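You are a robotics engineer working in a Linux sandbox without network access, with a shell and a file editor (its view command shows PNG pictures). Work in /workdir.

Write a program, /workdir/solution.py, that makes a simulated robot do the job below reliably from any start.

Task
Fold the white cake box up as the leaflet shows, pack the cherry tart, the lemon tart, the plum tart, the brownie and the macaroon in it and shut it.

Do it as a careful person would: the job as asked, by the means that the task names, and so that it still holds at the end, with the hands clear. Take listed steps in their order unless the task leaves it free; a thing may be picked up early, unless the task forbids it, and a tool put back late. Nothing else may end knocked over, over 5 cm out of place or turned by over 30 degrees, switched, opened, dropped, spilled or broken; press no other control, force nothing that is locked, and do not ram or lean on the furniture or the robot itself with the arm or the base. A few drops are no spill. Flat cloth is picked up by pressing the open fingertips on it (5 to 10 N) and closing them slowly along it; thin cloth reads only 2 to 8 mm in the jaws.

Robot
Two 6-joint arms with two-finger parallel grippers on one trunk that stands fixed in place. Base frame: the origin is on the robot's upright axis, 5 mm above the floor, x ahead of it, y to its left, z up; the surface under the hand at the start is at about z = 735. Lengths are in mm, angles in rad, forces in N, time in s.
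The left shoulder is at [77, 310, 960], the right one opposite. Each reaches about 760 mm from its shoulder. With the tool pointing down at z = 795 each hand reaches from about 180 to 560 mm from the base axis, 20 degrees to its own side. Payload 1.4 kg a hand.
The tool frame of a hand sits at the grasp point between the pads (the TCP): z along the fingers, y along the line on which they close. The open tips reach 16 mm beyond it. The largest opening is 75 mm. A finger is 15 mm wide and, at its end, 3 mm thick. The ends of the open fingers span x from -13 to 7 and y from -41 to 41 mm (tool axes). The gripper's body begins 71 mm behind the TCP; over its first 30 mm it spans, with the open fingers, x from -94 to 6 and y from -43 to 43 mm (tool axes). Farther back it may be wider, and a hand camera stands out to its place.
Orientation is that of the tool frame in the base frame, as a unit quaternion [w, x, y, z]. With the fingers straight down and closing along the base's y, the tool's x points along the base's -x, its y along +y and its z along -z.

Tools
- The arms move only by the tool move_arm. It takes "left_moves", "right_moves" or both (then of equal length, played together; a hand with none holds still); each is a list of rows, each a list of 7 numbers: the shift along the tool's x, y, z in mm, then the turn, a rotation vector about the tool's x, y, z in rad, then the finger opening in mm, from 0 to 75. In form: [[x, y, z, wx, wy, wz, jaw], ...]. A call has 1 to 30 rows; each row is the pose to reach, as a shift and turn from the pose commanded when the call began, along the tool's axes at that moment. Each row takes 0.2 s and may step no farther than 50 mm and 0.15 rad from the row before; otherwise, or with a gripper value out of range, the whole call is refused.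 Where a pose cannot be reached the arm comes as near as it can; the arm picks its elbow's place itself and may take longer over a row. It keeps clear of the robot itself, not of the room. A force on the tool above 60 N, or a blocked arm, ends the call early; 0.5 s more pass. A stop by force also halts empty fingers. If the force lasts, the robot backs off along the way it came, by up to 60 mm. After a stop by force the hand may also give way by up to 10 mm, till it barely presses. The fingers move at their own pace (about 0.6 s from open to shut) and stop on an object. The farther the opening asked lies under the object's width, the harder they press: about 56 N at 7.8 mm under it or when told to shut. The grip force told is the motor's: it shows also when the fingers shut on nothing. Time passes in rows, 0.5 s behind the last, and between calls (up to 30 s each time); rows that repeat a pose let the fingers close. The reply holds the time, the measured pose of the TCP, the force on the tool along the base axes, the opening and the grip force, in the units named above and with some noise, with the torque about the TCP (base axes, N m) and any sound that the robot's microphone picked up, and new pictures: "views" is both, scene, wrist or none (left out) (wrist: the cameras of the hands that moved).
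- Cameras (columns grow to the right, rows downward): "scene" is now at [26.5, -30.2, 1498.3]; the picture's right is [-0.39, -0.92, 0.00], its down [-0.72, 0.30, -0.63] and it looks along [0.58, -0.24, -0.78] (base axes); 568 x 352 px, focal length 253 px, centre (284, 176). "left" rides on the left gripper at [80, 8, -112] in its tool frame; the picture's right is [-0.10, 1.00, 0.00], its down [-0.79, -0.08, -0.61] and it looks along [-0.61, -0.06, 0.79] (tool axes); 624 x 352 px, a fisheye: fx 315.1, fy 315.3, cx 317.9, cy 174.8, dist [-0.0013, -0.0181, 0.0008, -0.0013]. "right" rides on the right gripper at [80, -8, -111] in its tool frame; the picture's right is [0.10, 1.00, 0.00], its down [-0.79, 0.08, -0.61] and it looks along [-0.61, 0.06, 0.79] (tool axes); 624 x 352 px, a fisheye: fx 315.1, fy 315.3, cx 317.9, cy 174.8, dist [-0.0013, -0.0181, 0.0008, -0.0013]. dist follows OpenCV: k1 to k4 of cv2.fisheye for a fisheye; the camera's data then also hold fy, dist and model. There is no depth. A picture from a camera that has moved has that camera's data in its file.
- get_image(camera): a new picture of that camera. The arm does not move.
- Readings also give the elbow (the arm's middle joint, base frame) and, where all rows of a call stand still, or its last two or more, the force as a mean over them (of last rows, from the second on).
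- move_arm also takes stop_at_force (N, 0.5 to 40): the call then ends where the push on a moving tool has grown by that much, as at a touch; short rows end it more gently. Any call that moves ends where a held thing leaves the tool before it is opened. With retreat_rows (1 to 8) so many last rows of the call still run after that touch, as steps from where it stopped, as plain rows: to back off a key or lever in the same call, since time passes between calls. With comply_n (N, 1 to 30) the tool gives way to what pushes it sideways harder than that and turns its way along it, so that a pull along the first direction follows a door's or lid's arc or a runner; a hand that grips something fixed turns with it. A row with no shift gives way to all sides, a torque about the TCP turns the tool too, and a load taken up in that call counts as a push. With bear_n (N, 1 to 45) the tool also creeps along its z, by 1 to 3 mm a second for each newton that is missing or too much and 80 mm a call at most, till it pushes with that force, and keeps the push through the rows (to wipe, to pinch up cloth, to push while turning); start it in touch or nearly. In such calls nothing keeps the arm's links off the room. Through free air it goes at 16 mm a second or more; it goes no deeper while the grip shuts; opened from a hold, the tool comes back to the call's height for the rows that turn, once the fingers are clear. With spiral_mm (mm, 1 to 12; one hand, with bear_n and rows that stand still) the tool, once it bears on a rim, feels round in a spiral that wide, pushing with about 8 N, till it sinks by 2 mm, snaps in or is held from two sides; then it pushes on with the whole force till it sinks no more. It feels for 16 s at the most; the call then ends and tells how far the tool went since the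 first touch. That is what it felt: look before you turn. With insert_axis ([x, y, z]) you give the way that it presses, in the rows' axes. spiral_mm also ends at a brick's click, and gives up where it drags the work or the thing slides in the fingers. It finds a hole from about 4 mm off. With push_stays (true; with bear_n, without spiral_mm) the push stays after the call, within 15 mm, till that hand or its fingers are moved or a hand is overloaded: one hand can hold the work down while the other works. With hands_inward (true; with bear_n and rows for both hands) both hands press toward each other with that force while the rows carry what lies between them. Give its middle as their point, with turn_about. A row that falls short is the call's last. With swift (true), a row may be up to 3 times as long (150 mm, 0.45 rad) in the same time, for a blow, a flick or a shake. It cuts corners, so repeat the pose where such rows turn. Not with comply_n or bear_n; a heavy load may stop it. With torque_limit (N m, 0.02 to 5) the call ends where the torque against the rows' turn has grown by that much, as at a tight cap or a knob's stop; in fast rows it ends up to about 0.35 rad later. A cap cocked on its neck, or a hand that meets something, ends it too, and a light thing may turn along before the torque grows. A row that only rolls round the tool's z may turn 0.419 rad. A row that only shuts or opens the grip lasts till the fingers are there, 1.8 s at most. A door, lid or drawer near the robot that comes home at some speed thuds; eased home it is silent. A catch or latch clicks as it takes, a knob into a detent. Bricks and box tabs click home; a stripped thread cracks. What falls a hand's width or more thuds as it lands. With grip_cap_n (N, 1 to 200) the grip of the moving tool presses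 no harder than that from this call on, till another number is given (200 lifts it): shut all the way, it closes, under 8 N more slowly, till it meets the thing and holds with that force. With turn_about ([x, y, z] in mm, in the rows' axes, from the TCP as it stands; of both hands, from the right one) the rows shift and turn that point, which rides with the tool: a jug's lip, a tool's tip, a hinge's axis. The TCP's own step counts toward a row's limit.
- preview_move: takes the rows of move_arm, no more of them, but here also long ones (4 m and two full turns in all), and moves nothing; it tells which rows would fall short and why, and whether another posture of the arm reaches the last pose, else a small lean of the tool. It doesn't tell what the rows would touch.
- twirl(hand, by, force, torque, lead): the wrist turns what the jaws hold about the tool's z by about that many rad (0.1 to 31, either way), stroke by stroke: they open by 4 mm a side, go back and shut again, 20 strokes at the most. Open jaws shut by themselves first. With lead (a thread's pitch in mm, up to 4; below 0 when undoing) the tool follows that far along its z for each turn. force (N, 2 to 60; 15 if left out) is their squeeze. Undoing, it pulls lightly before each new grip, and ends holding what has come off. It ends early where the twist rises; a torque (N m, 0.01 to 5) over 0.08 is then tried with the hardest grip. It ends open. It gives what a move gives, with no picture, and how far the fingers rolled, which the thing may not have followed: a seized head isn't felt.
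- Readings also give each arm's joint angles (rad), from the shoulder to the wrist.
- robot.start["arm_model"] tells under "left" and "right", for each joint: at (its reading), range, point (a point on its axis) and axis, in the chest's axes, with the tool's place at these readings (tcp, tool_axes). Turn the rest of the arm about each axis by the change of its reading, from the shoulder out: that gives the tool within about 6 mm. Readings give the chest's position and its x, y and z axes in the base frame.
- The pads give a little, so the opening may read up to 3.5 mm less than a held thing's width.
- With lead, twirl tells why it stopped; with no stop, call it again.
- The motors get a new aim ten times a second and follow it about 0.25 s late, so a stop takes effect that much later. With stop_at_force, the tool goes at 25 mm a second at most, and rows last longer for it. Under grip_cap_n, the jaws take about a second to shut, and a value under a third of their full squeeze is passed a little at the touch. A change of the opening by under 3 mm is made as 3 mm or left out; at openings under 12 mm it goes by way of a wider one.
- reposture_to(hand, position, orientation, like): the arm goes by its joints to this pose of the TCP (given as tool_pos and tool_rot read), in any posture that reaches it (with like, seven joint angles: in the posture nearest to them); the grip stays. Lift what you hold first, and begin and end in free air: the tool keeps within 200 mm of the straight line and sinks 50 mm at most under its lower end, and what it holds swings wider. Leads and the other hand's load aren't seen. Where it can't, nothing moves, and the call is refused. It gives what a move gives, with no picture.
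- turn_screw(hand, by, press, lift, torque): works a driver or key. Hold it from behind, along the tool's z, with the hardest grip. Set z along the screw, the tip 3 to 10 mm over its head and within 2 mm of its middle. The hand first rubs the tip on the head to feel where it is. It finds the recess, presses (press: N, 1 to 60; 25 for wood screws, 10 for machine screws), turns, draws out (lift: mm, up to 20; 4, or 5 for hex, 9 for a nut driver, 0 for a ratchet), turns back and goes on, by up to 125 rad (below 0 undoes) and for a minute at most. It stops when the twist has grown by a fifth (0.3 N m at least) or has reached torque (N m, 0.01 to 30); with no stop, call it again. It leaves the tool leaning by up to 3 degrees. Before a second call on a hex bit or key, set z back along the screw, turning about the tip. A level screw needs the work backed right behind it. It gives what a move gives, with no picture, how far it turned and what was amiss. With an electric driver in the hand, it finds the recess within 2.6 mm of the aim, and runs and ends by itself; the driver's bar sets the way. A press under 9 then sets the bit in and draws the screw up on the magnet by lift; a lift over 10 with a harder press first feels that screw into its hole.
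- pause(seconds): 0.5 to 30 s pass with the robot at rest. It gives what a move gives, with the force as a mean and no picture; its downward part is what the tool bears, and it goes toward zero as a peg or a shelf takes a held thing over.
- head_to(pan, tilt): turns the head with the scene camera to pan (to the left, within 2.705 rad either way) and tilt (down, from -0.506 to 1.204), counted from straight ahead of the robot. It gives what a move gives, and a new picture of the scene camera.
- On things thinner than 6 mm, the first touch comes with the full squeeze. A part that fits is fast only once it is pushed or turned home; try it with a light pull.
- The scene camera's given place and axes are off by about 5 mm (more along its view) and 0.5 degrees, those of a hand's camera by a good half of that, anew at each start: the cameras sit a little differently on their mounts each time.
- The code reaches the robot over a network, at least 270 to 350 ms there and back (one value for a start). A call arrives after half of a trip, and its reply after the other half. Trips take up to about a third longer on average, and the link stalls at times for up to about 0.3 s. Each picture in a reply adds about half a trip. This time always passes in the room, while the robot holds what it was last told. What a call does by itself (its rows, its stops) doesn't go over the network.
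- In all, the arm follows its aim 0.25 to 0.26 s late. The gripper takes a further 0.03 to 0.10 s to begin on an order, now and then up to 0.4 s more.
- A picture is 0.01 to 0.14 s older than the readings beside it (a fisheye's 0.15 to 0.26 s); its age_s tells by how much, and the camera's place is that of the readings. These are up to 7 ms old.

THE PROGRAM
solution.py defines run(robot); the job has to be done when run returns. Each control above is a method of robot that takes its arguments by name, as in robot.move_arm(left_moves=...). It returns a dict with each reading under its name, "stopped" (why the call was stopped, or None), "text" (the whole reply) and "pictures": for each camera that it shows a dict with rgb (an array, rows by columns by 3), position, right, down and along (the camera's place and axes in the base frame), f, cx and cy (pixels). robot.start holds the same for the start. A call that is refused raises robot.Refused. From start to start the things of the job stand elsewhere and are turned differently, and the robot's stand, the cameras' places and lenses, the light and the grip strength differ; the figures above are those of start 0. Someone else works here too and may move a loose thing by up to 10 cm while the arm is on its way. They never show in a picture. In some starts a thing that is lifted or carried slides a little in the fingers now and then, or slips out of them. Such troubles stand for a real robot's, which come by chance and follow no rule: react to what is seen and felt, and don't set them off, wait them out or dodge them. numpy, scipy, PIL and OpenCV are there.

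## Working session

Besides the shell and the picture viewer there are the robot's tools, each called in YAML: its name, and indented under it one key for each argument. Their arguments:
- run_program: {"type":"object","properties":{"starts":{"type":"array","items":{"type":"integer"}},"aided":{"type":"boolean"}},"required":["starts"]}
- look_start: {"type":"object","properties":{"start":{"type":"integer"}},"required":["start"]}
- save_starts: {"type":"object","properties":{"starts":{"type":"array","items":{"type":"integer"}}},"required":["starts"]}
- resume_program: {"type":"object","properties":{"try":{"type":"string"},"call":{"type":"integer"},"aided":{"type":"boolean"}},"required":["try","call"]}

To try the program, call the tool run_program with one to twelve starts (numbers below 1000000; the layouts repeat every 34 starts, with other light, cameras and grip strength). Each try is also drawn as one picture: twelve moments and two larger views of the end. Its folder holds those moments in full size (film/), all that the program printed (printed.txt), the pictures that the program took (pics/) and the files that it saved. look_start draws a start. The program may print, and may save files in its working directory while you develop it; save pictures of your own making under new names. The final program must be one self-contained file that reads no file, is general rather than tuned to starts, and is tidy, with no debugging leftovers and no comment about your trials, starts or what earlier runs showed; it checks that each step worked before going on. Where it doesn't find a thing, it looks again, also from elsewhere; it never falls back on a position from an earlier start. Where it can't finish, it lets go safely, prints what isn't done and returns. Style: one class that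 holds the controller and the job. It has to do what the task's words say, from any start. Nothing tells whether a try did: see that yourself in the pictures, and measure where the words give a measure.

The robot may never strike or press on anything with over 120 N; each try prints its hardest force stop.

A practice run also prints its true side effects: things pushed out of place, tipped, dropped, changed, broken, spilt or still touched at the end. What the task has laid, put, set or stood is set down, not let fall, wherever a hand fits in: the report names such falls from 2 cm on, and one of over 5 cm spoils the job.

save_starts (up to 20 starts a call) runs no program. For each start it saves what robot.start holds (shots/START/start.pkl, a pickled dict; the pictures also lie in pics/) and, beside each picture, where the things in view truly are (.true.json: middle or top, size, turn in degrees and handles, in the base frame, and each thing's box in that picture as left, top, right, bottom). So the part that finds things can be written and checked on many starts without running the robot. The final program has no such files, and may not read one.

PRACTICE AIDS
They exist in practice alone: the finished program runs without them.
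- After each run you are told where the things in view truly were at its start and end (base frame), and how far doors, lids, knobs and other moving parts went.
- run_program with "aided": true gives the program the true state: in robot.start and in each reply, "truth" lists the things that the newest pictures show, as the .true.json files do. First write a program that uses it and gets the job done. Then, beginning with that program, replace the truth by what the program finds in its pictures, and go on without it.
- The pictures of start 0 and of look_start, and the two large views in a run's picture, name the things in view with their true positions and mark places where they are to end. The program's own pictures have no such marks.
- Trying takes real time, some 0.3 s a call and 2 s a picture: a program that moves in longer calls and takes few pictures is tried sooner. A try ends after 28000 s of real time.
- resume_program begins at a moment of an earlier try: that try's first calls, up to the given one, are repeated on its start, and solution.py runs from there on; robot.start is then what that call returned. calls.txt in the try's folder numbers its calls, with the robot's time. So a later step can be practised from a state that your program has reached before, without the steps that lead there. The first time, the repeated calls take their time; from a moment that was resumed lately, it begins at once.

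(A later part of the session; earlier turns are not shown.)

resume_program:
  try: "032_start5"
  call: 82
  aided: true

```text
start 5: the program ran to its end; ended at 374 s after 13 calls; force stops 0; side effects: none; picture: runs/033_start5/film.png
truly, at the start (base frame, mm): white cake box middle [427.0, -176.0, 751.0], turned -161.0 degrees; cherry tart middle [368.0, 200.0, 773.0], turned 180.0 degrees; white cake box inside top [427.0, -177.0, 753.0], turned -161.0 degrees; lemon tart middle [448.0, 199.0, 773.0], turned -143.0 degrees; plum tart middle [528.0, 198.0, 773.0], turned -106.0 degrees; brownie middle [403.0, 125.0, 774.0], turned -172.0 degrees; macaroon middle [493.0, 124.0, 774.0], turned 180.0 degrees; white cake box right front ear middle [281.0, -111.0, 751.0], turned to 0.0 degrees (shut 90.0, open 0.0); white cake box wall top middle [384.0, -52.0, 751.0], turned to -0.0 degrees (shut 90.0, open 0.0); white cake box inner wall middle [376.0, -30.0, 751.0], turned to 0.0 degrees (shut 90.0, open 0.0); white cake box front wall middle [392.0, -74.0, 751.0], turned to -0.0 degrees (shut 90.0, open 0.0); white cake box right side middle [316.0, -214.0, 751.0], turned to 0.0 degrees (shut 90.0, open 0.0); white cake box right back ear middle [351.0, -315.0, 751.0], turned to 0.0 degrees (shut 90.0, open 0.0); white cake box left front ear middle [502.0, -35.0, 751.0], turned to 0.0 degrees (shut 90.0, open 0.0); white cake box back wall middle [462.0, -277.0, 751.0], turned to -0.0 degrees (shut 90.0, open 0.0); white cake box left side middle [537.0, -138.0, 751.0], turned to 0.0 degrees (shut 90.0, open 0.0)
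truly, at the end (base frame, mm): white cake box middle [423.0, -172.0, 752.0], turned -159.0 degrees; cherry tart middle [368.0, 200.0, 773.0], turned 180.0 degrees; white cake box inside top [423.0, -174.0, 753.0], turned -159.0 degrees; lemon tart middle [448.0, 199.0, 773.0], turned -143.0 degrees; plum tart middle [528.0, 198.0, 773.0], turned -106.0 degrees; brownie middle [403.0, 125.0, 774.0], turned -172.0 degrees; macaroon middle [493.0, 124.0, 774.0], turned 180.0 degrees; white cake box inner wall middle [391.0, -88.0, 796.0], turned to 33.5 degrees (shut 90.0, open 0.0); white cake box wall top middle [383.0, -69.0, 786.0], turned to 73.8 degrees (shut 90.0, open 0.0); white cake box left front ear middle [461.0, -64.0, 775.0], turned to 81.1 degrees (shut 90.0, open 0.0); white cake box right front ear middle [323.0, -117.0, 775.0], turned to 81.2 degrees (shut 90.0, open 0.0); white cake box front wall middle [387.0, -79.0, 768.0], turned to 50.7 degrees (shut 90.0, open 0.0); white cake box right side middle [330.0, -207.0, 772.0], turned to 82.9 degrees (shut 90.0, open 0.0); white cake box left side middle [515.0, -137.0, 772.0], turned to 82.7 degrees (shut 90.0, open 0.0); white cake box right back ear middle [383.0, -283.0, 775.0], turned to 75.8 degrees (shut 90.0, open 0.0); white cake box back wall middle [461.0, -272.0, 751.0], turned to -0.0 degrees (shut 90.0, open 0.0)
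truly, parts that move: white cake box right front ear turns from 90 (shut) to 0 (open) degrees: 0 at the start, -3.8 to 148.1 on the way, 81.2 at the end; white cake box wall top turns from 90 (shut) to 0 (open) degrees: -0 at the start, -0 to 135 on the way, 73.8 at the end; white cake box inner wall turns from 90 (shut) to 0 (open) degrees: 0 at the start, -1.3 to 61.9 on the way, 33.5 at the end; white cake box front wall turns from 90 (shut) to 0 (open) degrees: -0 at the start, -0.1 to 93.9 on the way, 50.7 at the end; white cake box right side turns from 90 (shut) to 0 (open) degrees: 0 at the start, 0 to 92.1 on the way, 82.9 at the end; white cake box right back ear turns from 90 (shut) to 0 (open) degrees: 0 at the start, -3.8 to 147.4 on the way, 75.8 at the end; white cake box left front ear turns from 90 (shut) to 0 (open) degrees: 0 at the start, -3.3 to 130.3 on the way, 81.1 at the end; white cake box back wall turns from 90 (shut) to 0 (open) degrees: -0 at the start, -0.1 to -0 on the way, -0 at the end
83 front held front=81 top=66 inner=1 sideR=79 fearR=92 bearR=76 sideL=75 fearL=96 56.1 55.81003840673665 0.2
83 R: out [-11.5  31. ] in [36.4  1.8] w 56.1 g 0.2 F [ 1.1 -1.5 27.7] front=81 top=66 inner=1 sideR=79 fearR=92 bearR=76 sideL=75 fearL=96 box[422, -174, 751] y-161 t0
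   fit [65.6 87. ] box [ 421.7 -173.9  749.3] -160.9
above 84
85 land: out [-16.5  -9.9] in [27.9 49. ] w 73.8 g 0.0 F [-0.1 -0.7 21.3] front=81 top=69 inner=2 sideR=80 fearR=93 bearR=76 sideL=76 fearL=97 box[422, -174, 751] y-161 t0
86 roll (48, 67): out [-15.7  -9.9] in [30.2 37.4] w 65.9 g 0.0 F [-1.4 -0.1 20.3] front=84 top=80 inner=5 sideR=84 fearR=100 bearR=76 sideL=83 fearL=104 box[422, -174, 751] y-161 t0
87 roll (40, 57): out [-14.9  -9.4] in [30.8 27. ] w 58.5 g 0.0 F [-0.8 -3.8 21.1] front=84 top=96 inner=8 sideR=91 fearR=100 bearR=76 sideL=92 fearL=102 bearL=66 box[422, -174, 751] y-161 t0
88 roll (32, 47): out [-12.   -8.3] in [29.6 17.6] w 48.9 g 2.7 F [-0.9  0.8 15.6] front=86 top=85 inner=42 sideR=92 fearR=94 bearR=76 sideL=89 fearL=89 bearL=66 box[422, -174, 751] y-161 t0
89 roll (25, 37): out [-12.2  -9. ] in [21.3  5.5] w 36.5 g 0.1 F [ 0.3 -1.6 21. ] front=88 top=98 inner=49 sideR=90 fearR=89 bearR=76 sideL=90 fearL=89 bearL=66 box[423, -172, 751] y-160 t0
90 roll (18, 27): out [-9.1 -8.7] in [18.3  0.1] w 28.8 g 2.6 F [-2.8 -3.3 21.2] front=88 top=98 inner=58 sideR=90 fearR=90 bearR=76 sideL=90 fearL=90 bearL=66 box[423, -172, 751] y-159 t0
91 roll (15, 20): out [-4.2 -8.7] in [18.7 -2.1] w 23.8 g 11.6 F [-1.7 -3.1 20.8] front=88 top=98 inner=59 sideR=90 fearR=90 bearR=76 sideL=90 fearL=90 bearL=66 box[423, -171, 751] y-159 t0
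92 pinch: out [-2.3 -5.1] in [20.3  2. ] w 23.7 g 11.2 F [-1.   0.4  1.4] front=88 top=97 inner=60 sideR=90 fearR=90 bearR=76 sideL=90 fearL=90 bearL=66 box[423, -171, 751] y-159 t0
93 pinch: out [-2.4 -5.1] in [19.6  1.8] w 23.1 g 30.8 F [3.6 4.3 3. ] front=88 top=96 inner=62 sideR=90 fearR=90 bearR=76 sideL=90 fearL=90 bearL=66 box[423, -171, 751] y-159 t0
94 open: out [-47.   68.2] in [-16.6  85.5] w 35.0 g 0.0 F [ 2.2  2.  -1.2] front=82 top=74 inner=34 sideR=86 fearR=88 bearR=76 sideL=86 fearL=88 box[423, -171, 751] y-159 t0
front=51 top=74 inner=34 sideR=83 fearR=81 bearR=76 sideL=83 fearL=81
```

```bash
cd /workdir && rm -f /tmp/*.png;  python3 dev/lp.py 033_start5 /tmp/a.png 2 1 l:85 l:87 l:89 l:91 l:93 l:94
```

```text
(no output)
```

View /tmp/a.png

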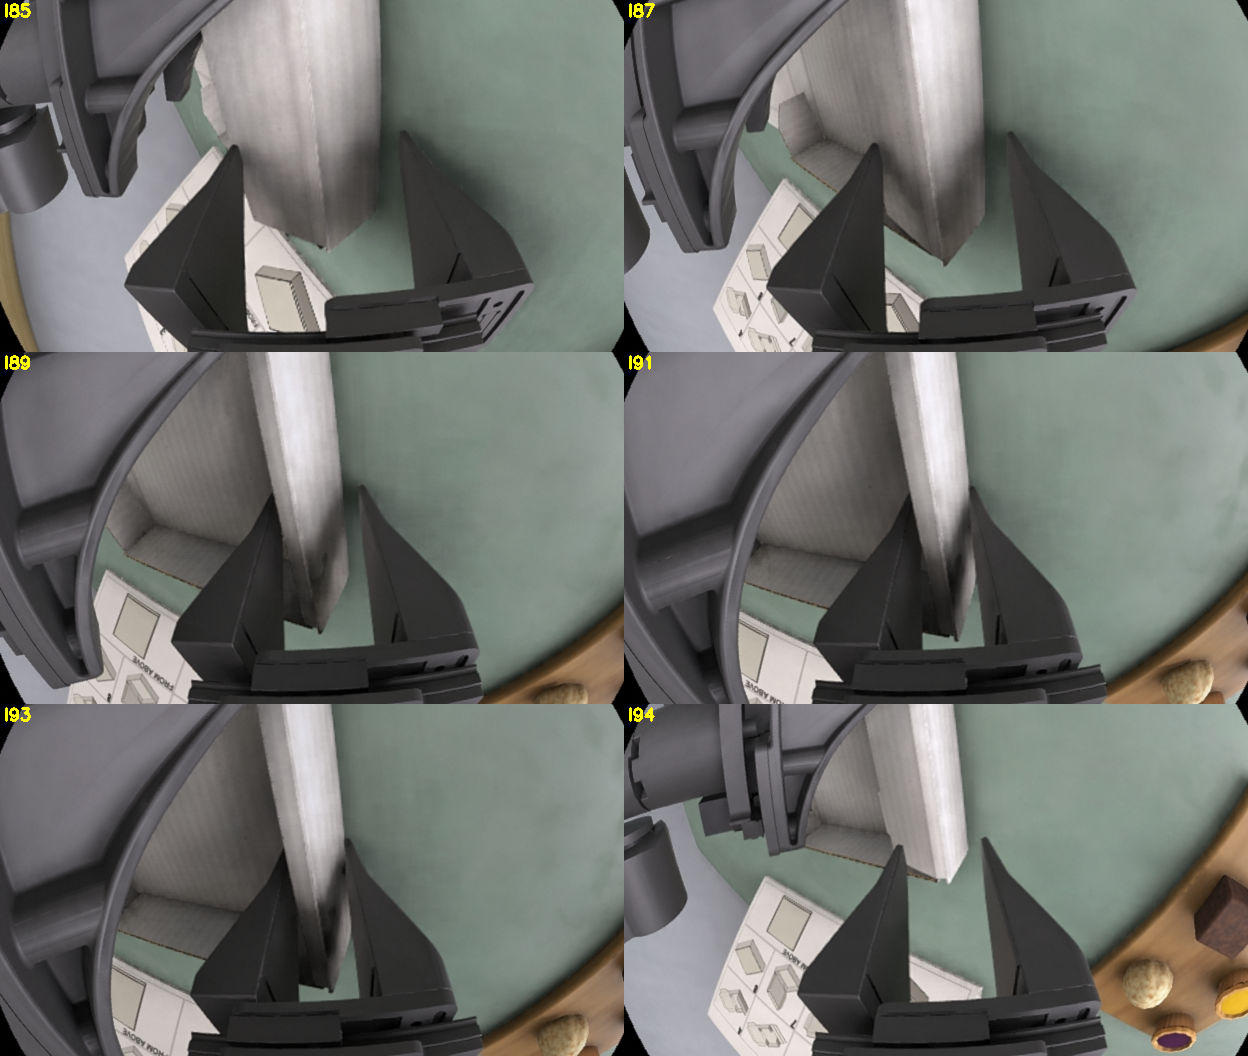

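```bash
cd /workdir && cp dev/exp.py dev/exp_roll.py && cat > dev/exp.py <<'E'
def exp(s):
    Dev.quiet=True; sync(s); h='left'
    sr,sl=Stance('right',1,-50,12),Stance('left',-1,45,0)
    al=lambda *a,**k: s.astride(s.crease('front',sl.along)@pose(about(UP,180),[0,0,-CARD]),sl,*a,**k)
    def go(tag,*ways,**k):
        r=s.move(**{h:list(ways)},speed=k.pop('speed',45),hold=k.pop('hold',1),views='wrist',**k); where(s,h,s.crease('front'),tag)
    w=s.goal['right']; r=s.move(right=[w._replace(push=w.push/3),Way(w.pose@pose(p=[0,0,-3]),w.jaw+8),Way(w.pose@pose(p=[0,0,-90]))],grip=200,speed=80,hold=1,views='wrist'); print(s.tangles())
    go('roll 10',al(3,10,22,press=10),grip=13)
    go('roll 3',al(2,3,17,6),grip=13)
    for g in (13,25,40): go(f'pinch {g}',al(2,0,3,7),hold=4,grip=g)
    go('open',al(10,0,35,8),al(10,0,35,8),al(10,10,35,70),grip=200)
    go('look',al(60,30,75,90))
E
dev/mk.sh dev/exp.py runs/033_start5 90 && python3 dev/fake.py 5 | tail -5 | cut -c1-150
```

```text
                                             ~~~~~~~~~^^^^^^^^^^^
  File "/workdir/solution.py", line 296, in aims
    raise Trouble(f'the {hand} arm cannot reach a pose')
solution.Trouble: the left arm cannot reach a pose
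== start 5 time 364
```

resume_program:
  try: "033_start5"
  call: 90
  aided: true

```text
start 5: the program ran to its end; ended at 364 s after 2 calls; force stops 0; side effects: cake box front is still touched; cake box inner is still touched; picture: runs/034_start5/film.png
truly, at the start (base frame, mm): white cake box middle [427.0, -176.0, 751.0], turned -161.0 degrees; cherry tart middle [368.0, 200.0, 773.0], turned 180.0 degrees; white cake box inside top [427.0, -177.0, 753.0], turned -161.0 degrees; lemon tart middle [448.0, 199.0, 773.0], turned -143.0 degrees; plum tart middle [528.0, 198.0, 773.0], turned -106.0 degrees; brownie middle [403.0, 125.0, 774.0], turned -172.0 degrees; macaroon middle [493.0, 124.0, 774.0], turned 180.0 degrees; white cake box right front ear middle [281.0, -111.0, 751.0], turned to 0.0 degrees (shut 90.0, open 0.0); white cake box wall top middle [384.0, -52.0, 751.0], turned to -0.0 degrees (shut 90.0, open 0.0); white cake box inner wall middle [376.0, -30.0, 751.0], turned to 0.0 degrees (shut 90.0, open 0.0); white cake box front wall middle [392.0, -74.0, 751.0], turned to -0.0 degrees (shut 90.0, open 0.0); white cake box right side middle [316.0, -214.0, 751.0], turned to 0.0 degrees (shut 90.0, open 0.0); white cake box right back ear middle [351.0, -315.0, 751.0], turned to 0.0 degrees (shut 90.0, open 0.0); white cake box left front ear middle [502.0, -35.0, 751.0], turned to 0.0 degrees (shut 90.0, open 0.0); white cake box back wall middle [462.0, -277.0, 751.0], turned to -0.0 degrees (shut 90.0, open 0.0); white cake box left side middle [537.0, -138.0, 751.0], turned to 0.0 degrees (shut 90.0, open 0.0)
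truly, at the end (base frame, mm): white cake box middle [422.0, -167.0, 751.0], turned -159.0 degrees; cherry tart middle [368.0, 200.0, 773.0], turned 180.0 degrees; white cake box inside top [422.0, -169.0, 753.0], turned -159.0 degrees; lemon tart middle [448.0, 199.0, 773.0], turned -143.0 degrees; plum tart middle [528.0, 198.0, 773.0], turned -106.0 degrees; brownie middle [403.0, 125.0, 774.0], turned -172.0 degrees; macaroon middle [493.0, 124.0, 774.0], turned 180.0 degrees; white cake box inner wall middle [396.0, -99.0, 773.0], turned to 59.8 degrees (shut 90.0, open 0.0); white cake box front wall middle [391.0, -86.0, 772.0], turned to 88.4 degrees (shut 90.0, open 0.0); white cake box wall top middle [392.0, -89.0, 792.0], turned to 97.4 degrees (shut 90.0, open 0.0); white cake box right side middle [331.0, -201.0, 772.0], turned to 89.9 degrees (shut 90.0, open 0.0); white cake box left side middle [512.0, -133.0, 772.0], turned to 90.0 degrees (shut 90.0, open 0.0); white cake box right back ear middle [384.0, -277.0, 772.0], turned to 75.7 degrees (shut 90.0, open 0.0); white cake box left back ear middle [525.0, -228.0, 772.0], turned to 65.5 degrees (shut 90.0, open 0.0); white cake box back wall middle [460.0, -268.0, 752.0], turned to 0.0 degrees (shut 90.0, open 0.0); cooling board middle [448.0, 162.0, 756.0], turned -90.0 degrees
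truly, parts that move: white cake box right front ear turns from 90 (shut) to 0 (open) degrees: 0 at the start, 0 to 100.3 on the way, 89.5 at the end; white cake box wall top turns from 90 (shut) to 0 (open) degrees: -0 at the start, -0 to 98.2 on the way, 97.4 at the end; white cake box inner wall turns from 90 (shut) to 0 (open) degrees: 0 at the start, 0 to 59.8 on the way, 59.8 at the end; white cake box front wall turns from 90 (shut) to 0 (open) degrees: -0 at the start, -0 to 88.4 on the way, 88.4 at the end; white cake box right side turns from 90 (shut) to 0 (open) degrees: 0 at the start, 0 to 92.1 on the way, 89.9 at the end; white cake box right back ear turns from 90 (shut) to 0 (open) degrees: 0 at the start, 0 to 75.8 on the way, 75.7 at the end; white cake box left front ear turns from 90 (shut) to 0 (open) degrees: 0 at the start, 0 to 104.1 on the way, 89.5 at the end; white cake box back wall turns from 90 (shut) to 0 (open) degrees: -0 at the start, -0 to -0 on the way, 0 at the end
front=88 top=98 inner=59 sideR=90 fearR=90 bearR=76 sideL=90 bearL=66
92 roll 10: out [-2.8 -6.1] in [21.3 -1.7] w 24.5 g 9.2 F [ 0.3 -1.5 11.1] front=88 top=97 inner=60 sideR=90 fearR=90 bearR=76 sideL=90 bearL=66 box[422, -167, 751] y-159 t0
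Traceback (most recent call last):
  File "solution.py", line 858, in run
    try: exp(s)
         ~~~^^^
  File "solution.py", line 928, in exp
    go('roll 3',al(2,3,17,6),grip=13)
    ~~^^^^^^^^^^^^^^^^^^^^^^^^^^^^^^^
  File "solution.py", line 925, in go
    r=s.move(**{h:list(ways)},speed=k.pop('speed',45),hold=k.pop('hold',1),views='wrist',**k); where(s,h,s.crease('front'),tag)
  File "solution.py", line 308, in move
    aims = {hand: np.vstack([self.aim[hand], self.aims(hand, own)]) for hand, own in rows.items()}
                                             ~~~~~~~~~^^^^^^^^^^^
  File "solution.py", line 296, in aims
    raise Trouble(f'the {hand} arm cannot reach a pose')
<run_path>.Trouble: the left arm cannot reach a pose
```

```bash
cd /workdir && cat > dev/exp.py <<'E'
def exp(s):
    Dev.quiet=True; sync(s); h='left'
    sl=Stance('left',-1,45,12)
    al=lambda *a,**k: s.astride(s.crease('front',sl.along)@pose(about(UP,180),[0,0,-CARD]),sl,*a,**k)
    def go(tag,*ways,**k):
        r=s.move(**{h:list(ways)},speed=k.pop('speed',45),hold=k.pop('hold',1),views='wrist',**k); where(s,h,s.crease('front'),tag); print('      ',[s.truth[n]['now'] for n in('front','top','inner')],s.truth['top']['centre'],s.truth['inner']['centre'])
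    go('roll 3',al(2,3,17,2),grip=13)
    for g in (13,20,30,45): go(f'pinch {g}',al(2,0,3,3),hold=4,grip=g)
    go('open',al(10,0,35,8),al(10,0,35,8),al(10,10,35,70),grip=200)
    go('look',al(60,30,75,90))
E
dev/mk.sh dev/exp.py runs/034_start5 92 && python3 dev/fake.py 5 | tail -5 | cut -c1-150
```

```text
98 open: out [-10.   71.6] in [24.5 77.7] w 35.0 g 9.2 F [ 0.3 -1.5 11.1]  box[422, -167, 751] y-159 t0
       [88.4, 97.4, 59.8] [392.0, -89.0, 792.0] [396.0, -99.0, 773.0]
99 look: out [-60.3  92.4] in [  4.6 129.9] w 75.0 g 9.2 F [ 0.3 -1.5 11.1]  box[422, -167, 751] y-159 t0
       [88.4, 97.4, 59.8] [392.0, -89.0, 792.0] [396.0, -99.0, 773.0]
== start 5 time 379
```

resume_program:
  try: "034_start5"
  call: 92
  aided: true

```text
start 5: the program ran to its end; ended at 381 s after 7 calls; force stops 0; side effects: none; picture: runs/035_start5/film.png
truly, at the start (base frame, mm): white cake box middle [427.0, -176.0, 751.0], turned -161.0 degrees; cherry tart middle [368.0, 200.0, 773.0], turned 180.0 degrees; white cake box inside top [427.0, -177.0, 753.0], turned -161.0 degrees; lemon tart middle [448.0, 199.0, 773.0], turned -143.0 degrees; plum tart middle [528.0, 198.0, 773.0], turned -106.0 degrees; brownie middle [403.0, 125.0, 774.0], turned -172.0 degrees; macaroon middle [493.0, 124.0, 774.0], turned 180.0 degrees; white cake box right front ear middle [281.0, -111.0, 751.0], turned to 0.0 degrees (shut 90.0, open 0.0); white cake box wall top middle [384.0, -52.0, 751.0], turned to -0.0 degrees (shut 90.0, open 0.0); white cake box inner wall middle [376.0, -30.0, 751.0], turned to 0.0 degrees (shut 90.0, open 0.0); white cake box front wall middle [392.0, -74.0, 751.0], turned to -0.0 degrees (shut 90.0, open 0.0); white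 cake box right side middle [316.0, -214.0, 751.0], turned to 0.0 degrees (shut 90.0, open 0.0); white cake box right back ear middle [351.0, -315.0, 751.0], turned to 0.0 degrees (shut 90.0, open 0.0); white cake box left front ear middle [502.0, -35.0, 751.0], turned to 0.0 degrees (shut 90.0, open 0.0); white cake box back wall middle [462.0, -277.0, 751.0], turned to -0.0 degrees (shut 90.0, open 0.0); white cake box left side middle [537.0, -138.0, 751.0], turned to 0.0 degrees (shut 90.0, open 0.0)
truly, at the end (base frame, mm): white cake box middle [420.0, -165.0, 752.0], turned -159.0 degrees; cherry tart middle [368.0, 200.0, 773.0], turned 180.0 degrees; white cake box inside top [420.0, -166.0, 753.0], turned -159.0 degrees; lemon tart middle [448.0, 199.0, 773.0], turned -143.0 degrees; plum tart middle [528.0, 198.0, 773.0], turned -106.0 degrees; brownie middle [403.0, 125.0, 774.0], turned -172.0 degrees; macaroon middle [493.0, 124.0, 774.0], turned 180.0 degrees; white cake box right side middle [329.0, -199.0, 772.0], turned to 89.4 degrees (shut 90.0, open 0.0); white cake box wall top middle [390.0, -87.0, 794.0], turned to 70.6 degrees (shut 90.0, open 0.0); white cake box right front ear middle [324.0, -112.0, 772.0], turned to 89.5 degrees (shut 90.0, open 0.0); white cake box front wall middle [389.0, -84.0, 772.0], turned to 89.5 degrees (shut 90.0, open 0.0); white cake box inner wall middle [392.0, -91.0, 775.0], turned to 106.5 degrees (shut 90.0, open 0.0); white cake box right back ear middle [382.0, -274.0, 772.0], turned to 75.7 degrees (shut 90.0, open 0.0); white cake box left side middle [510.0, -131.0, 772.0], turned to 89.5 degrees (shut 90.0, open 0.0); white cake box back wall middle [458.0, -265.0, 752.0], turned to -0.1 degrees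 (shut 90.0, open 0.0); white cake box left back ear middle [523.0, -225.0, 772.0], turned to 65.5 degrees (shut 90.0, open 0.0)
truly, parts that move: white cake box right front ear turns from 90 (shut) to 0 (open) degrees: 0 at the start, 0 to 89.5 on the way, 89.5 at the end; white cake box wall top turns from 90 (shut) to 0 (open) degrees: -0 at the start, -0 to 98.2 on the way, 70.6 at the end; white cake box inner wall turns from 90 (shut) to 0 (open) degrees: 0 at the start, 0 to 106.9 on the way, 106.5 at the end; white cake box front wall turns from 90 (shut) to 0 (open) degrees: -0 at the start, -0 to 89.6 on the way, 89.5 at the end; white cake box right side turns from 90 (shut) to 0 (open) degrees: 0 at the start, 0 to 90 on the way, 89.4 at the end; white cake box right back ear turns from 90 (shut) to 0 (open) degrees: 0 at the start, 0 to 75.8 on the way, 75.7 at the end; white cake box left front ear turns from 90 (shut) to 0 (open) degrees: 0 at the start, 0 to 0 on the way, 0 at the end; white cake box back wall turns from 90 (shut) to 0 (open) degrees: -0 at the start, -0.1 to 3.4 on the way, -0.1 at the end
93 roll 3: out [-1.3  3.4] in [23.5  5.2] w 24.8 g 10.0 F [-4.5 -9.8  0.3] front=88 top=97 inner=60 back=1 sideR=90 bearR=76 sideL=90 bearL=66 box[419, -164, 755] y-159 t2
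       [88.4, 97.1, 60.1] [389.0, -87.0, 798.0] [393.0, -97.0, 779.0]
94 pinch 13: out [-5.8  8.1] in [19.   8.8] w 24.8 g 10.9 F [1.5 5.  1.1] front=88 top=97 inner=60 back=3 sideR=90 bearR=76 sideL=90 bearL=66 box[418, -160, 757] y-159 t3
       [88.4, 96.9, 60.4] [389.0, -84.0, 802.0] [393.0, -94.0, 783.0]
95 pinch 20: out [-7.2  6.3] in [17.4  6.9] w 24.6 g 16.1 F [-4.3 -9.1  0.9] front=88 top=96 inner=61 back=3 sideR=90 bearR=76 sideL=90 bearL=66 box[418, -159, 756] y-159 t3
       [88.4, 96.4, 61.2] [388.0, -82.0, 800.0] [392.0, -92.0, 781.0]
96 pinch 30: out [-3.8  7.1] in [12.9  7.5] w 16.7 g 27.4 F [-5.1 -9.3  1.1] front=89 top=76 inner=92 back=3 sideR=90 bearR=76 sideL=90 bearL=66 box[419, -162, 756] y-159 t3
       [88.6, 76.4, 92.5] [390.0, -86.0, 803.0] [392.0, -92.0, 783.0]
97 pinch 45: out [-0.6  7.2] in [10.5  7.4] w 11.1 g 53.5 F [1.2 1.9 1.4] front=90 top=70 inner=107 back=3 sideR=89 bearR=76 sideL=90 bearL=66 box[420, -164, 756] y-159 t3
       [89.6, 70.2, 106.9] [391.0, -88.0, 802.0] [392.0, -91.0, 783.0]
98 open: out [-10.7  67.3] in [23.9 73.1] w 35.1 g 0.0 F [2.4 5.8 0.5] front=90 top=71 inner=106 sideR=89 fearR=90 bearR=76 sideL=90 bearL=66 box[420, -165, 752] y-159 t0
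       [89.5, 70.6, 106.5] [390.0, -87.0, 794.0] [392.0, -91.0, 775.0]
99 look: out [-60.5  89.3] in [  4.7 126.4] w 75.0 g 0.1 F [ 1.2  1.4 -0.3] front=90 top=71 inner=106 sideR=89 fearR=90 bearR=76 sideL=90 bearL=66 box[420, -165, 752] y-159 t0
       [89.5, 70.6, 106.5] [390.0, -87.0, 794.0] [392.0, -91.0, 775.0]
```

```bash
cd /workdir && python3 - <<'E'
import pickle
L=pickle.load(open('runs/035_start5/log.pkl','rb'))
for n,r,e in L[4:7]: print(e['n'],[l for l in r['text'].split('\n') if not l.startswith(('right','chest','head'))],[k for k in r if not k.startswith(('left','right'))])
print([t for t in L[-2][1]['truth'] if 'inner' in t['name'] or t['name'] in('white cake box','white cake box inside')])
E
rm -f /tmp/*.png;  python3 dev/lp.py 035_start5 /tmp/a.png 2 1 l:95-99
```

```text
96 ['t: 372.5', 'left_tool_pos: [430.6, -71.1, 779.3]', 'left_tool_rot: [0.097, -0.19, 0.977, 0.014]', 'left_ft_force: [-8.1, 6.9, 1.1]', 'left_moment: [-0.14, -0.08, -0.02]', 'left_gripper_width: 16.7', 'left_grasp_force: 27.4', 'left_joint angles: [0.766, 1.237, 0.0, 0.658, 1.157, 1.747, 1.143]', 'left_elbow: [253.9, 113.0, 1046.0]', "left joints allow a turn about the tool's z of: [0.349, -0.873]"] ['stopped', 'text', 't', 'chest position', 'chest axes', 'head pan, tilt', 'truth', 'pictures']
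97 ['t: 375.0', 'left_tool_pos: [429.4, -72.0, 779.3]', 'left_tool_rot: [0.099, -0.188, 0.977, 0.014]', 'left_ft_force: [1.8, -1.3, 1.4]', 'left_moment: [-0.19, 0.03, -0.05]', 'left_gripper_width: 11.1', 'left_grasp_force: 53.5', 'left_joint angles: [0.77, 1.234, 0.0, 0.668, 1.148, 1.747, 1.141]', 'left_elbow: [252.8, 113.0, 1047.0]', "left joints allow a turn about the tool's z of: [0.349, -0.873]"] ['stopped', 'text', 't', 'chest position', 'chest axes', 'head pan, tilt', 'truth', 'pictures']
98 ['t: 378.5', 'left_tool_pos: [429.3, -70.9, 841.3]', 'left_tool_rot: [0.107, -0.193, 0.974, -0.058]', 'left_ft_force: [4.3, -4.6, 0.5]', 'left_moment: [0.04, -0.01, 0.01]', 'left_gripper_width: 35.1', 'left_grasp_force: 0.0', 'left_joint angles: [0.745, 0.967, 0.0, 0.951, 1.004, 1.676, 1.126]', 'left_elbow: [234.0, 139.0, 1109.8]', "left joints allow a turn about the tool's z of: [3.316, -0.873]"] ['stopped', 'text', 't', 'chest position', 'chest axes', 'head pan, tilt', 'truth', 'pictures']
[{'name': 'white cake box', 'centre': [420.0, -165.0, 752.0], 'size': [193.0, 173.0, 3.0], 'yaw': -159.0, 'tilt': 0, 'foot_top_z': [750.0, 753.0]}, {'name': 'white cake box inside', 'top': [420.0, -166.0, 753.0], 'size': [166.0, 136.0], 'yaw': -159.0}, {'name': 'white cake box inner wall', 'centre': [392.0, -91.0, 775.0], 'handles': [[392.0, -91.0, 763.0]], 'moves': 'turns', 'axis': [0.93, 0.36, 0.0], 'pivot': [391.0, -90.0, 795.0], 'now': 106.5, 'shut_open': [90.0, 0.0]}]
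```

View /tmp/a.png

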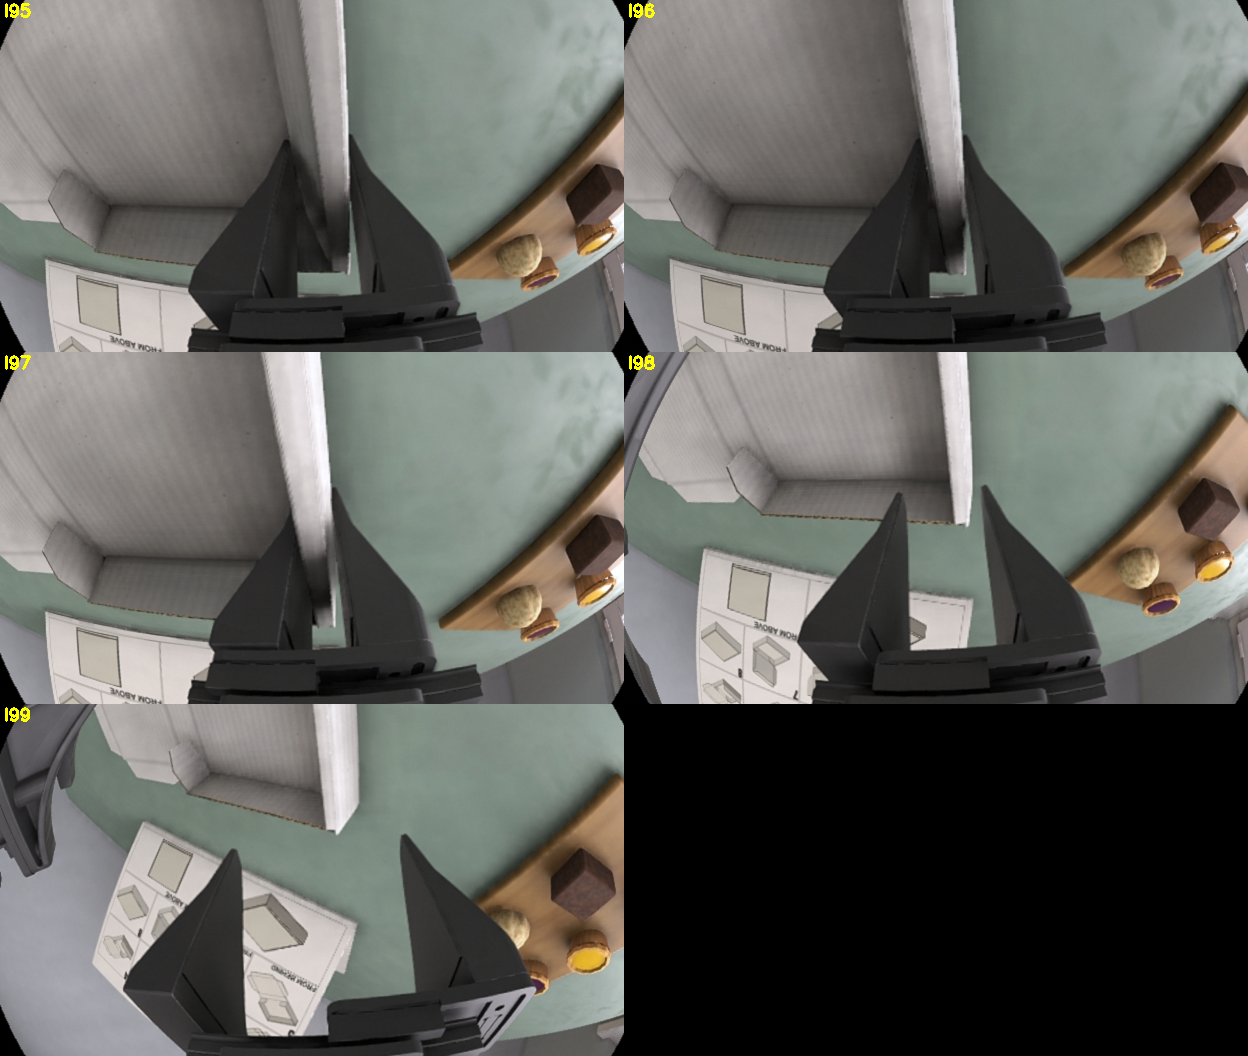

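```bash
cd /workdir && python3 - <<'E'
import json,numpy as np,collections
np.set_printoptions(precision=2,suppress=True)
D=collections.defaultdict(list)
for n in range(34):
    T={t['name']:t for c in('scene','left','right') for t in json.load(open(f'shots/{n}/pics/000_{c}.true.json'))['things']}
    b=T['white cake box']; a=np.radians(b['yaw']); R=np.array([[np.cos(a),np.sin(a),0],[-np.sin(a),np.cos(a),0],[0,0,1]])
    for k,t in T.items():
        if 'pivot' in t:
            D[k].append(np.r_[R@(np.array(t['pivot'])-b['centre']),R@(np.array(t['centre'])-b['centre']),R@(np.array(t['handles'][0])-b['centre'])])
for k,v in D.items(): print(k[15:].ljust(18),len(v),np.mean(v,0),'sd',np.std(v,0).max().round(1))
E
rm -f /tmp/*.png; cat dev/ortho.py | head -20; python3 dev/lp.py 029_start5 /tmp/a.png 1 2 r:2-3
```

```text
import sys,pickle,json; sys.path.insert(0,'/workdir'); sys.path.insert(0,'/workdir/dev')
import numpy as np, cv2, solution as S
from fake import Fake
ims=[]
for n in map(int,sys.argv[1:]):
    s=S.Dev(Fake(n)); s.truth_init(); z=s.x[2]; k=4.
    X,Y=np.meshgrid(np.arange(1050,50,-k),np.arange(650,-800,-k),indexing='ij'); P=np.stack([X,Y,X*0+z],-1)
    im=np.zeros(X.shape+(3,),np.uint8)
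    for c in ('left','right','scene'):
        pic=s.robot.start['pictures'][c]; L=S.apply(S.inverse(s.camera(c,pic)),P); uv=S.project(pic,L)
        ok=(S.unit(L)[...,2]>.45)&(uv[...,0]>0)&(uv[...,1]>0)&(uv[...,0]<pic['rgb'].shape[1])&(uv[...,1]<351)&(S.sample(s.hidden(c,pic),uv)==0)
        im[ok]=S.sample(pic['rgb'],uv)[ok]
    px=lambda p:(int((650-p[1])/k),int((1050-p[0])/k))
    for name in S.NAMES: cv2.polylines(im,[np.array([px(p) for p in S.apply(s.box(),np.c_[S.PANELS[name][3],np.zeros(len(S.PANELS[name][3]))])])],True,(255,0,255))
    for y,c in ((300,(255,255,0)),(-300,(0,255,255))): cv2.circle(im,px((60,y)),int(500/k),c)
    cv2.putText(im,str(n),(3,15),0,.6,(255,255,0),2); ims.append(im)
while len(ims)%4: ims.append(im*0)
cv2.imwrite('/tmp/o.png',np.vstack([np.hstack(ims[i:i+4]) for i in range(0,len(ims),4)])[...,::-1])Traceback (most recent call last):
  File "<stdin>", line 9, in <module>
KeyError: 'handles'
```

```bash
cd /workdir && python3 - <<'E'
import json,numpy as np,collections
np.set_printoptions(precision=2,suppress=True)
D=collections.defaultdict(list)
for n in range(34):
    T={t['name']:t for c in('scene','left','right') for t in json.load(open(f'shots/{n}/pics/000_{c}.true.json'))['things']}
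    b=T['white cake box']; a=np.radians(b['yaw']); R=np.array([[np.cos(a),np.sin(a),0],[-np.sin(a),np.cos(a),0],[0,0,1]])
    for k,t in T.items():
        if 'pivot' in t:
            D[k].append(np.r_[R@(np.array(t['pivot'])-b['centre']),R@(np.array(t['centre'])-b['centre']),R@(np.array(t.get('handles',[b['centre']])[0])-b['centre'])])
for k,v in D.items(): print(k[15:].ljust(18),len(v),np.mean(v,0),'sd',np.std(v,0).max().round(1))
E
```

```text
right front ear    33 [ 117.67  -83.23    0.    116.87 -108.87    0.    112.69 -128.56    0.  ] sd 0.7
right side         33 [ 96.47  -0.05   0.   117.03  -0.08   0.     0.     0.     0.  ] sd 0.6
wall top           33 [   0.06 -127.65    0.     -0.1  -131.16    0.      0.      0.      0.  ] sd 0.7
front wall         33 [   0.02  -86.56    0.     -0.03 -107.29    0.      0.      0.      0.  ] sd 0.6
inner wall         30 [  -0.13 -134.46    0.     -0.11 -154.53    0.     -0.2  -166.7     0.  ] sd 0.9
right back ear     33 [117.75  83.16   0.   116.81 106.48   0.   112.8  123.68   0.  ] sd 0.8
left front ear     20 [-117.84  -83.2     0.   -117.02 -108.82    0.   -108.38 -128.42    0.  ] sd 0.8
back wall          33 [  0.03  86.65   0.    -0.   107.23   0.     0.     0.     0.  ] sd 0.8
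left side          11 [ -96.54   -0.16    0.   -117.14   -0.04    0.      0.      0.      0.  ] sd 0.7
right lid wing     16 [ 92.02 209.27   0.   107.71 211.83   0.   117.09 220.74   0.  ] sd 1.2
lid                7 [  0.1  127.33   0.     0.27 209.3    0.     0.     0.     0.  ] sd 1.5
left back ear      1 [-117.34   82.91    0.   -116.87  106.25    0.   -108.34  123.95    0.  ] sd 0.0
left lid wing      1 [ -91.74  209.35    0.   -107.45  212.4     0.   -116.91  221.37    0.  ] sd 0.0
lid flap           1 [  0.39 290.26   0.    -0.48 306.73   0.     0.25 315.75   0.  ] sd 0.0
```

View /tmp/a.png

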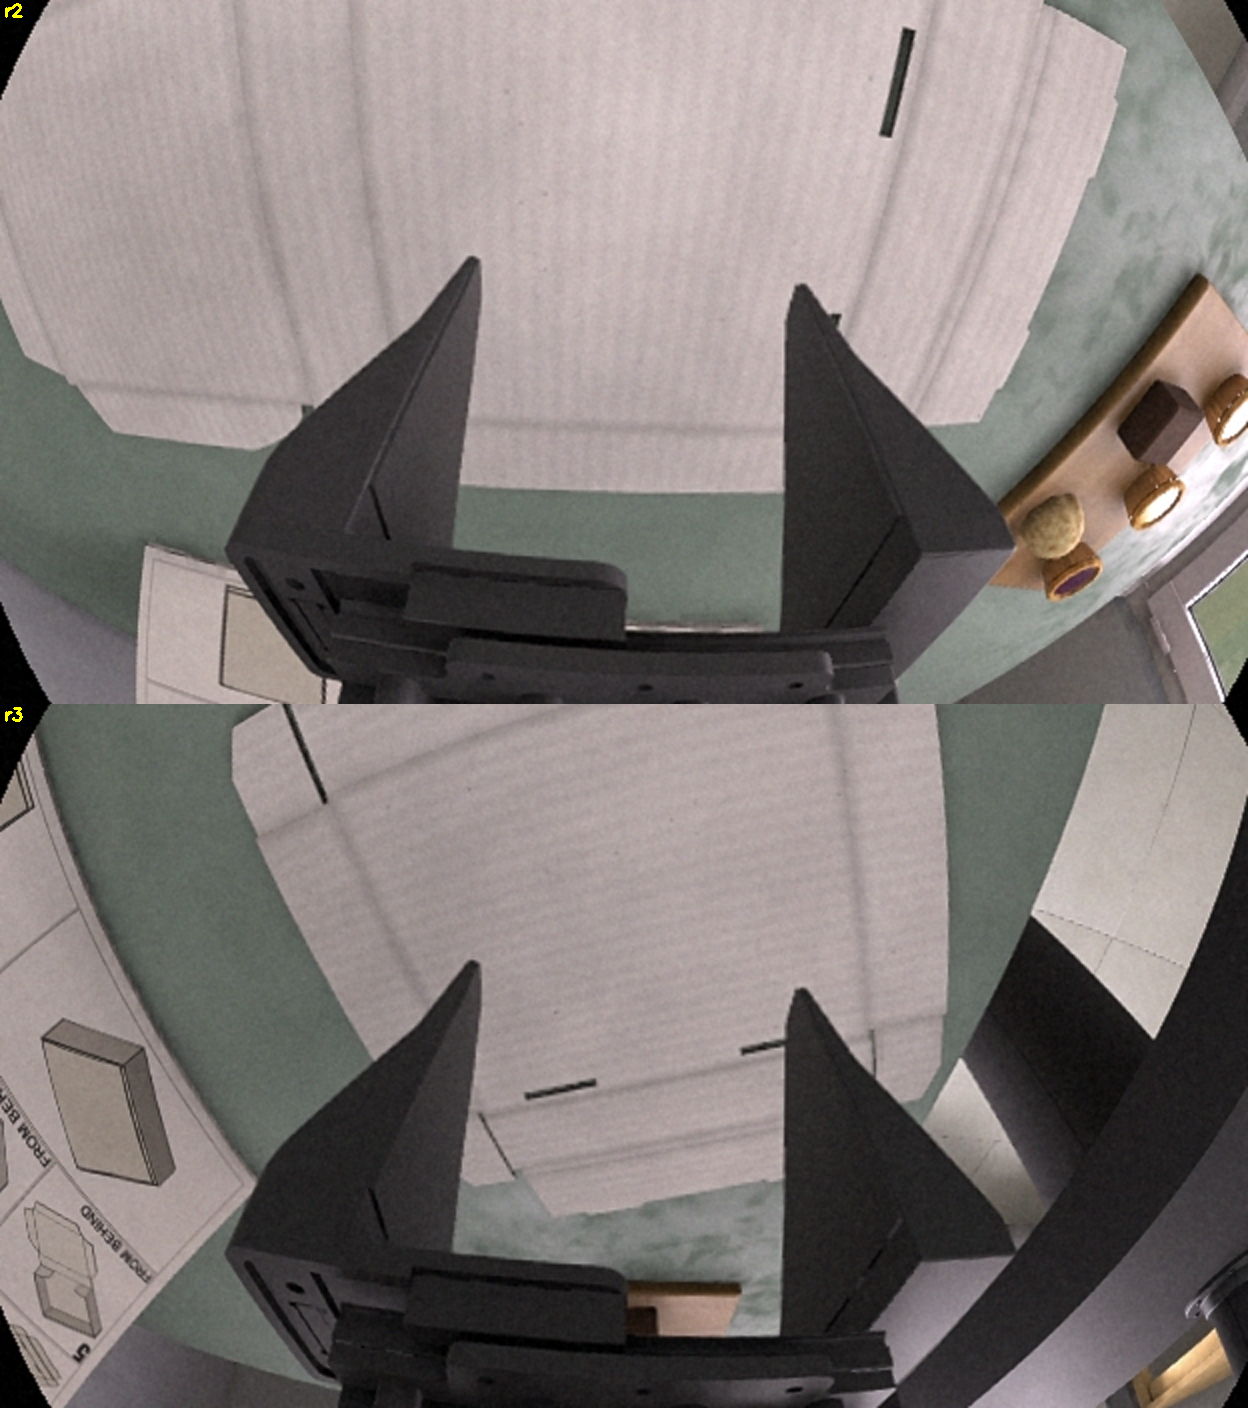

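```bash
cd /workdir && sed -i 's/-172\.5/-173.4/g; s/-175\.2/-176.1/g; s/^LENGTH\[.inner.\] = 38\./LENGTH["inner"] = 39./' dev/p0_head.py && sed -i "s/LENGTH\[\"inner\"\]/LENGTH['inner']/" dev/p0_head.py && cat > dev/exp.py <<'E'
def exp(s):
    Dev.quiet=True; sync(s); h='right'
    s.travel('left',PARK['left'])
    C=s.crease('front',0)
    def w(z,lean,jaw,f=0):
        M=C@pose(about([1,0,0],-lean),[0,-3.4,z])@pose(np.diag([-1,1,-1.]))@pose(p=-TIP); return Way(M,float(jaw),np.r_[0,0,-f,0,0,0.])
    def go(tag,*ways,**k):
        r=s.move(**{h:list(ways)},speed=k.pop('speed',45),hold=k.pop('hold',3),views='wrist',**k); where(s,h,s.crease('front'),tag); print('      ',[s.truth[n]['now'] for n in('front','top','inner')])
    r=s.travel(h,w(65,0,40).pose,40,hold=2,views='wrist'); sync(s,r); C=s.crease('front',0)
    go('down',w(8,0,40)); print('at',s.ncall)
    go('pinch',w(8,0,0),hold=5,grip=200)
    go('press',w(8,0,0,20))
    go('in',w(8,-8,0,20))
    go('out',w(8,6,0,20))
    go('open',w(8,0,0),w(8,0,40),w(8,0,40),w(70,0,40))
E
dev/mk.sh dev/exp.py runs/035_start5 99 && python3 dev/fake.py 5 | tail -5 | cut -c1-150
```

```text
106 out: out [  0.4 -47.1] in [  0.4 -47.1] w 0.0 g 0.1 F [-0.4  0.3 -1.4]  box[420, -165, 752] y-159 t0
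       [89.5, 70.6, 106.5]
107 open: out [-16.7  70. ] in [23.3 70. ] w 40.0 g 0.1 F [-0.4  0.3 -1.4]  box[420, -165, 752] y-159 t0
       [89.5, 70.6, 106.5]
== start 5 time 405
```

resume_program:
  try: "035_start5"
  call: 99
  aided: true

```text
start 5: the program ran to its end; ended at 407 s after 8 calls; force stops 0; side effects: none; picture: runs/036_start5/film.png
truly, at the start (base frame, mm): white cake box middle [427.0, -176.0, 751.0], turned -161.0 degrees; cherry tart middle [368.0, 200.0, 773.0], turned 180.0 degrees; white cake box inside top [427.0, -177.0, 753.0], turned -161.0 degrees; lemon tart middle [448.0, 199.0, 773.0], turned -143.0 degrees; plum tart middle [528.0, 198.0, 773.0], turned -106.0 degrees; brownie middle [403.0, 125.0, 774.0], turned -172.0 degrees; macaroon middle [493.0, 124.0, 774.0], turned 180.0 degrees; white cake box right front ear middle [281.0, -111.0, 751.0], turned to 0.0 degrees (shut 90.0, open 0.0); white cake box wall top middle [384.0, -52.0, 751.0], turned to -0.0 degrees (shut 90.0, open 0.0); white cake box inner wall middle [376.0, -30.0, 751.0], turned to 0.0 degrees (shut 90.0, open 0.0); white cake box front wall middle [392.0, -74.0, 751.0], turned to -0.0 degrees (shut 90.0, open 0.0); white cake box right side middle [316.0, -214.0, 751.0], turned to 0.0 degrees (shut 90.0, open 0.0); white cake box right back ear middle [351.0, -315.0, 751.0], turned to 0.0 degrees (shut 90.0, open 0.0); white cake box left front ear middle [502.0, -35.0, 751.0], turned to 0.0 degrees (shut 90.0, open 0.0); white cake box back wall middle [462.0, -277.0, 751.0], turned to -0.0 degrees (shut 90.0, open 0.0); white cake box left side middle [537.0, -138.0, 751.0], turned to 0.0 degrees (shut 90.0, open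 0.0)
truly, at the end (base frame, mm): white cake box middle [418.0, -166.0, 752.0], turned -159.0 degrees; cherry tart middle [368.0, 200.0, 773.0], turned 180.0 degrees; white cake box inside top [419.0, -167.0, 753.0], turned -159.0 degrees; lemon tart middle [448.0, 199.0, 773.0], turned -143.0 degrees; plum tart middle [528.0, 198.0, 773.0], turned -106.0 degrees; brownie middle [403.0, 125.0, 774.0], turned -172.0 degrees; macaroon middle [493.0, 124.0, 774.0], turned 180.0 degrees; white cake box wall top middle [388.0, -88.0, 793.0], turned to 82.3 degrees (shut 90.0, open 0.0); white cake box inner wall middle [390.0, -91.0, 773.0], turned to 96.6 degrees (shut 90.0, open 0.0); white cake box front wall middle [387.0, -85.0, 772.0], turned to 89.3 degrees (shut 90.0, open 0.0); white cake box right front ear middle [322.0, -113.0, 773.0], turned to 89.5 degrees (shut 90.0, open 0.0); white cake box left side middle [509.0, -131.0, 772.0], turned to 88.5 degrees (shut 90.0, open 0.0); white cake box right side middle [328.0, -200.0, 772.0], turned to 88.5 degrees (shut 90.0, open 0.0); white cake box right back ear middle [381.0, -275.0, 772.0], turned to 75.6 degrees (shut 90.0, open 0.0); white cake box left back ear middle [522.0, -225.0, 772.0], turned to 65.4 degrees (shut 90.0, open 0.0); white cake box back wall middle [457.0, -266.0, 752.0], turned to -0.0 degrees (shut 90.0, open 0.0)
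truly, parts that move: white cake box right front ear turns from 90 (shut) to 0 (open) degrees: 0 at the start, 0 to 90 on the way, 89.5 at the end; white cake box wall top turns from 90 (shut) to 0 (open) degrees: -0 at the start, -0 to 98.2 on the way, 82.3 at the end; white cake box inner wall turns from 90 (shut) to 0 (open) degrees: 0 at the start, 0 to 109.2 on the way, 96.6 at the end; white cake box front wall turns from 90 (shut) to 0 (open) degrees: -0 at the start, -0 to 90.6 on the way, 89.3 at the end; white cake box right side turns from 90 (shut) to 0 (open) degrees: 0 at the start, 0 to 90 on the way, 88.5 at the end; white cake box right back ear turns from 90 (shut) to 0 (open) degrees: 0 at the start, 0 to 75.8 on the way, 75.6 at the end; white cake box left front ear turns from 90 (shut) to 0 (open) degrees: 0 at the start, 0 to 0 on the way, 0 at the end; white cake box back wall turns from 90 (shut) to 0 (open) degrees: -0 at the start, -1.3 to 3.4 on the way, -0 at the end
   fit [ 77.3 115.3] box [ 420.  -165.   749.3] -159.1
102 down: out [-17.9   8.7] in [21.7  8.6] w 39.6 g 0.2 F [-6.3  1.6  1.8] front=90 top=71 inner=106 sideR=89 fearR=90 bearR=76 sideL=90 bearL=66 box[420, -165, 752] y-159 t0
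       [89.5, 70.6, 106.5]
at 102
103 pinch: out [-1.2  8.6] in [7.2 8.6] w 8.4 g 53.8 F [ 2.2 -1.9  0. ] front=90 top=71 inner=109 back=-0 sideR=88 fearR=90 bearR=76 sideL=88 bearL=65 box[421, -164, 752] y-159 t0
       [89.9, 71.1, 109.2]
104 press: out [-1.7  6.1] in [6.7 6. ] w 8.4 g 54.1 F [ 4.3  0.1 23. ] front=90 top=72 inner=109 sideR=88 fearR=90 bearR=76 sideL=88 bearL=65 box[421, -164, 752] y-159 t0
       [90.0, 71.5, 108.8]
105 in: out [0.4 5.9] in [9.6 5.2] w 9.2 g 53.7 F [ 2.3 -4.8 21.5] front=91 top=77 inner=104 sideR=88 fearR=90 bearR=76 sideL=88 bearL=65 box[420, -167, 751] y-159 t0
       [90.6, 76.7, 103.9]
106 out: out [-2.5  5.9] in [5.9 6.5] w 8.4 g 53.9 F [-2.9  1.7 23.4] front=90 top=75 inner=105 back=-1 sideR=88 fearR=90 bearR=76 sideL=88 bearL=65 box[420, -166, 759] y-159 t5
       [89.7, 75.0, 105.4]
  !! 107 heard: click, click
107 open: out [-16.6  67.4] in [23.9 67.5] w 40.5 g 0.0 F [ 0.8 -0.8 -0.6] front=89 top=82 inner=97 sideR=88 fearR=90 bearR=76 sideL=88 bearL=65 box[418, -166, 752] y-159 t0
       [89.3, 82.3, 96.6]
```

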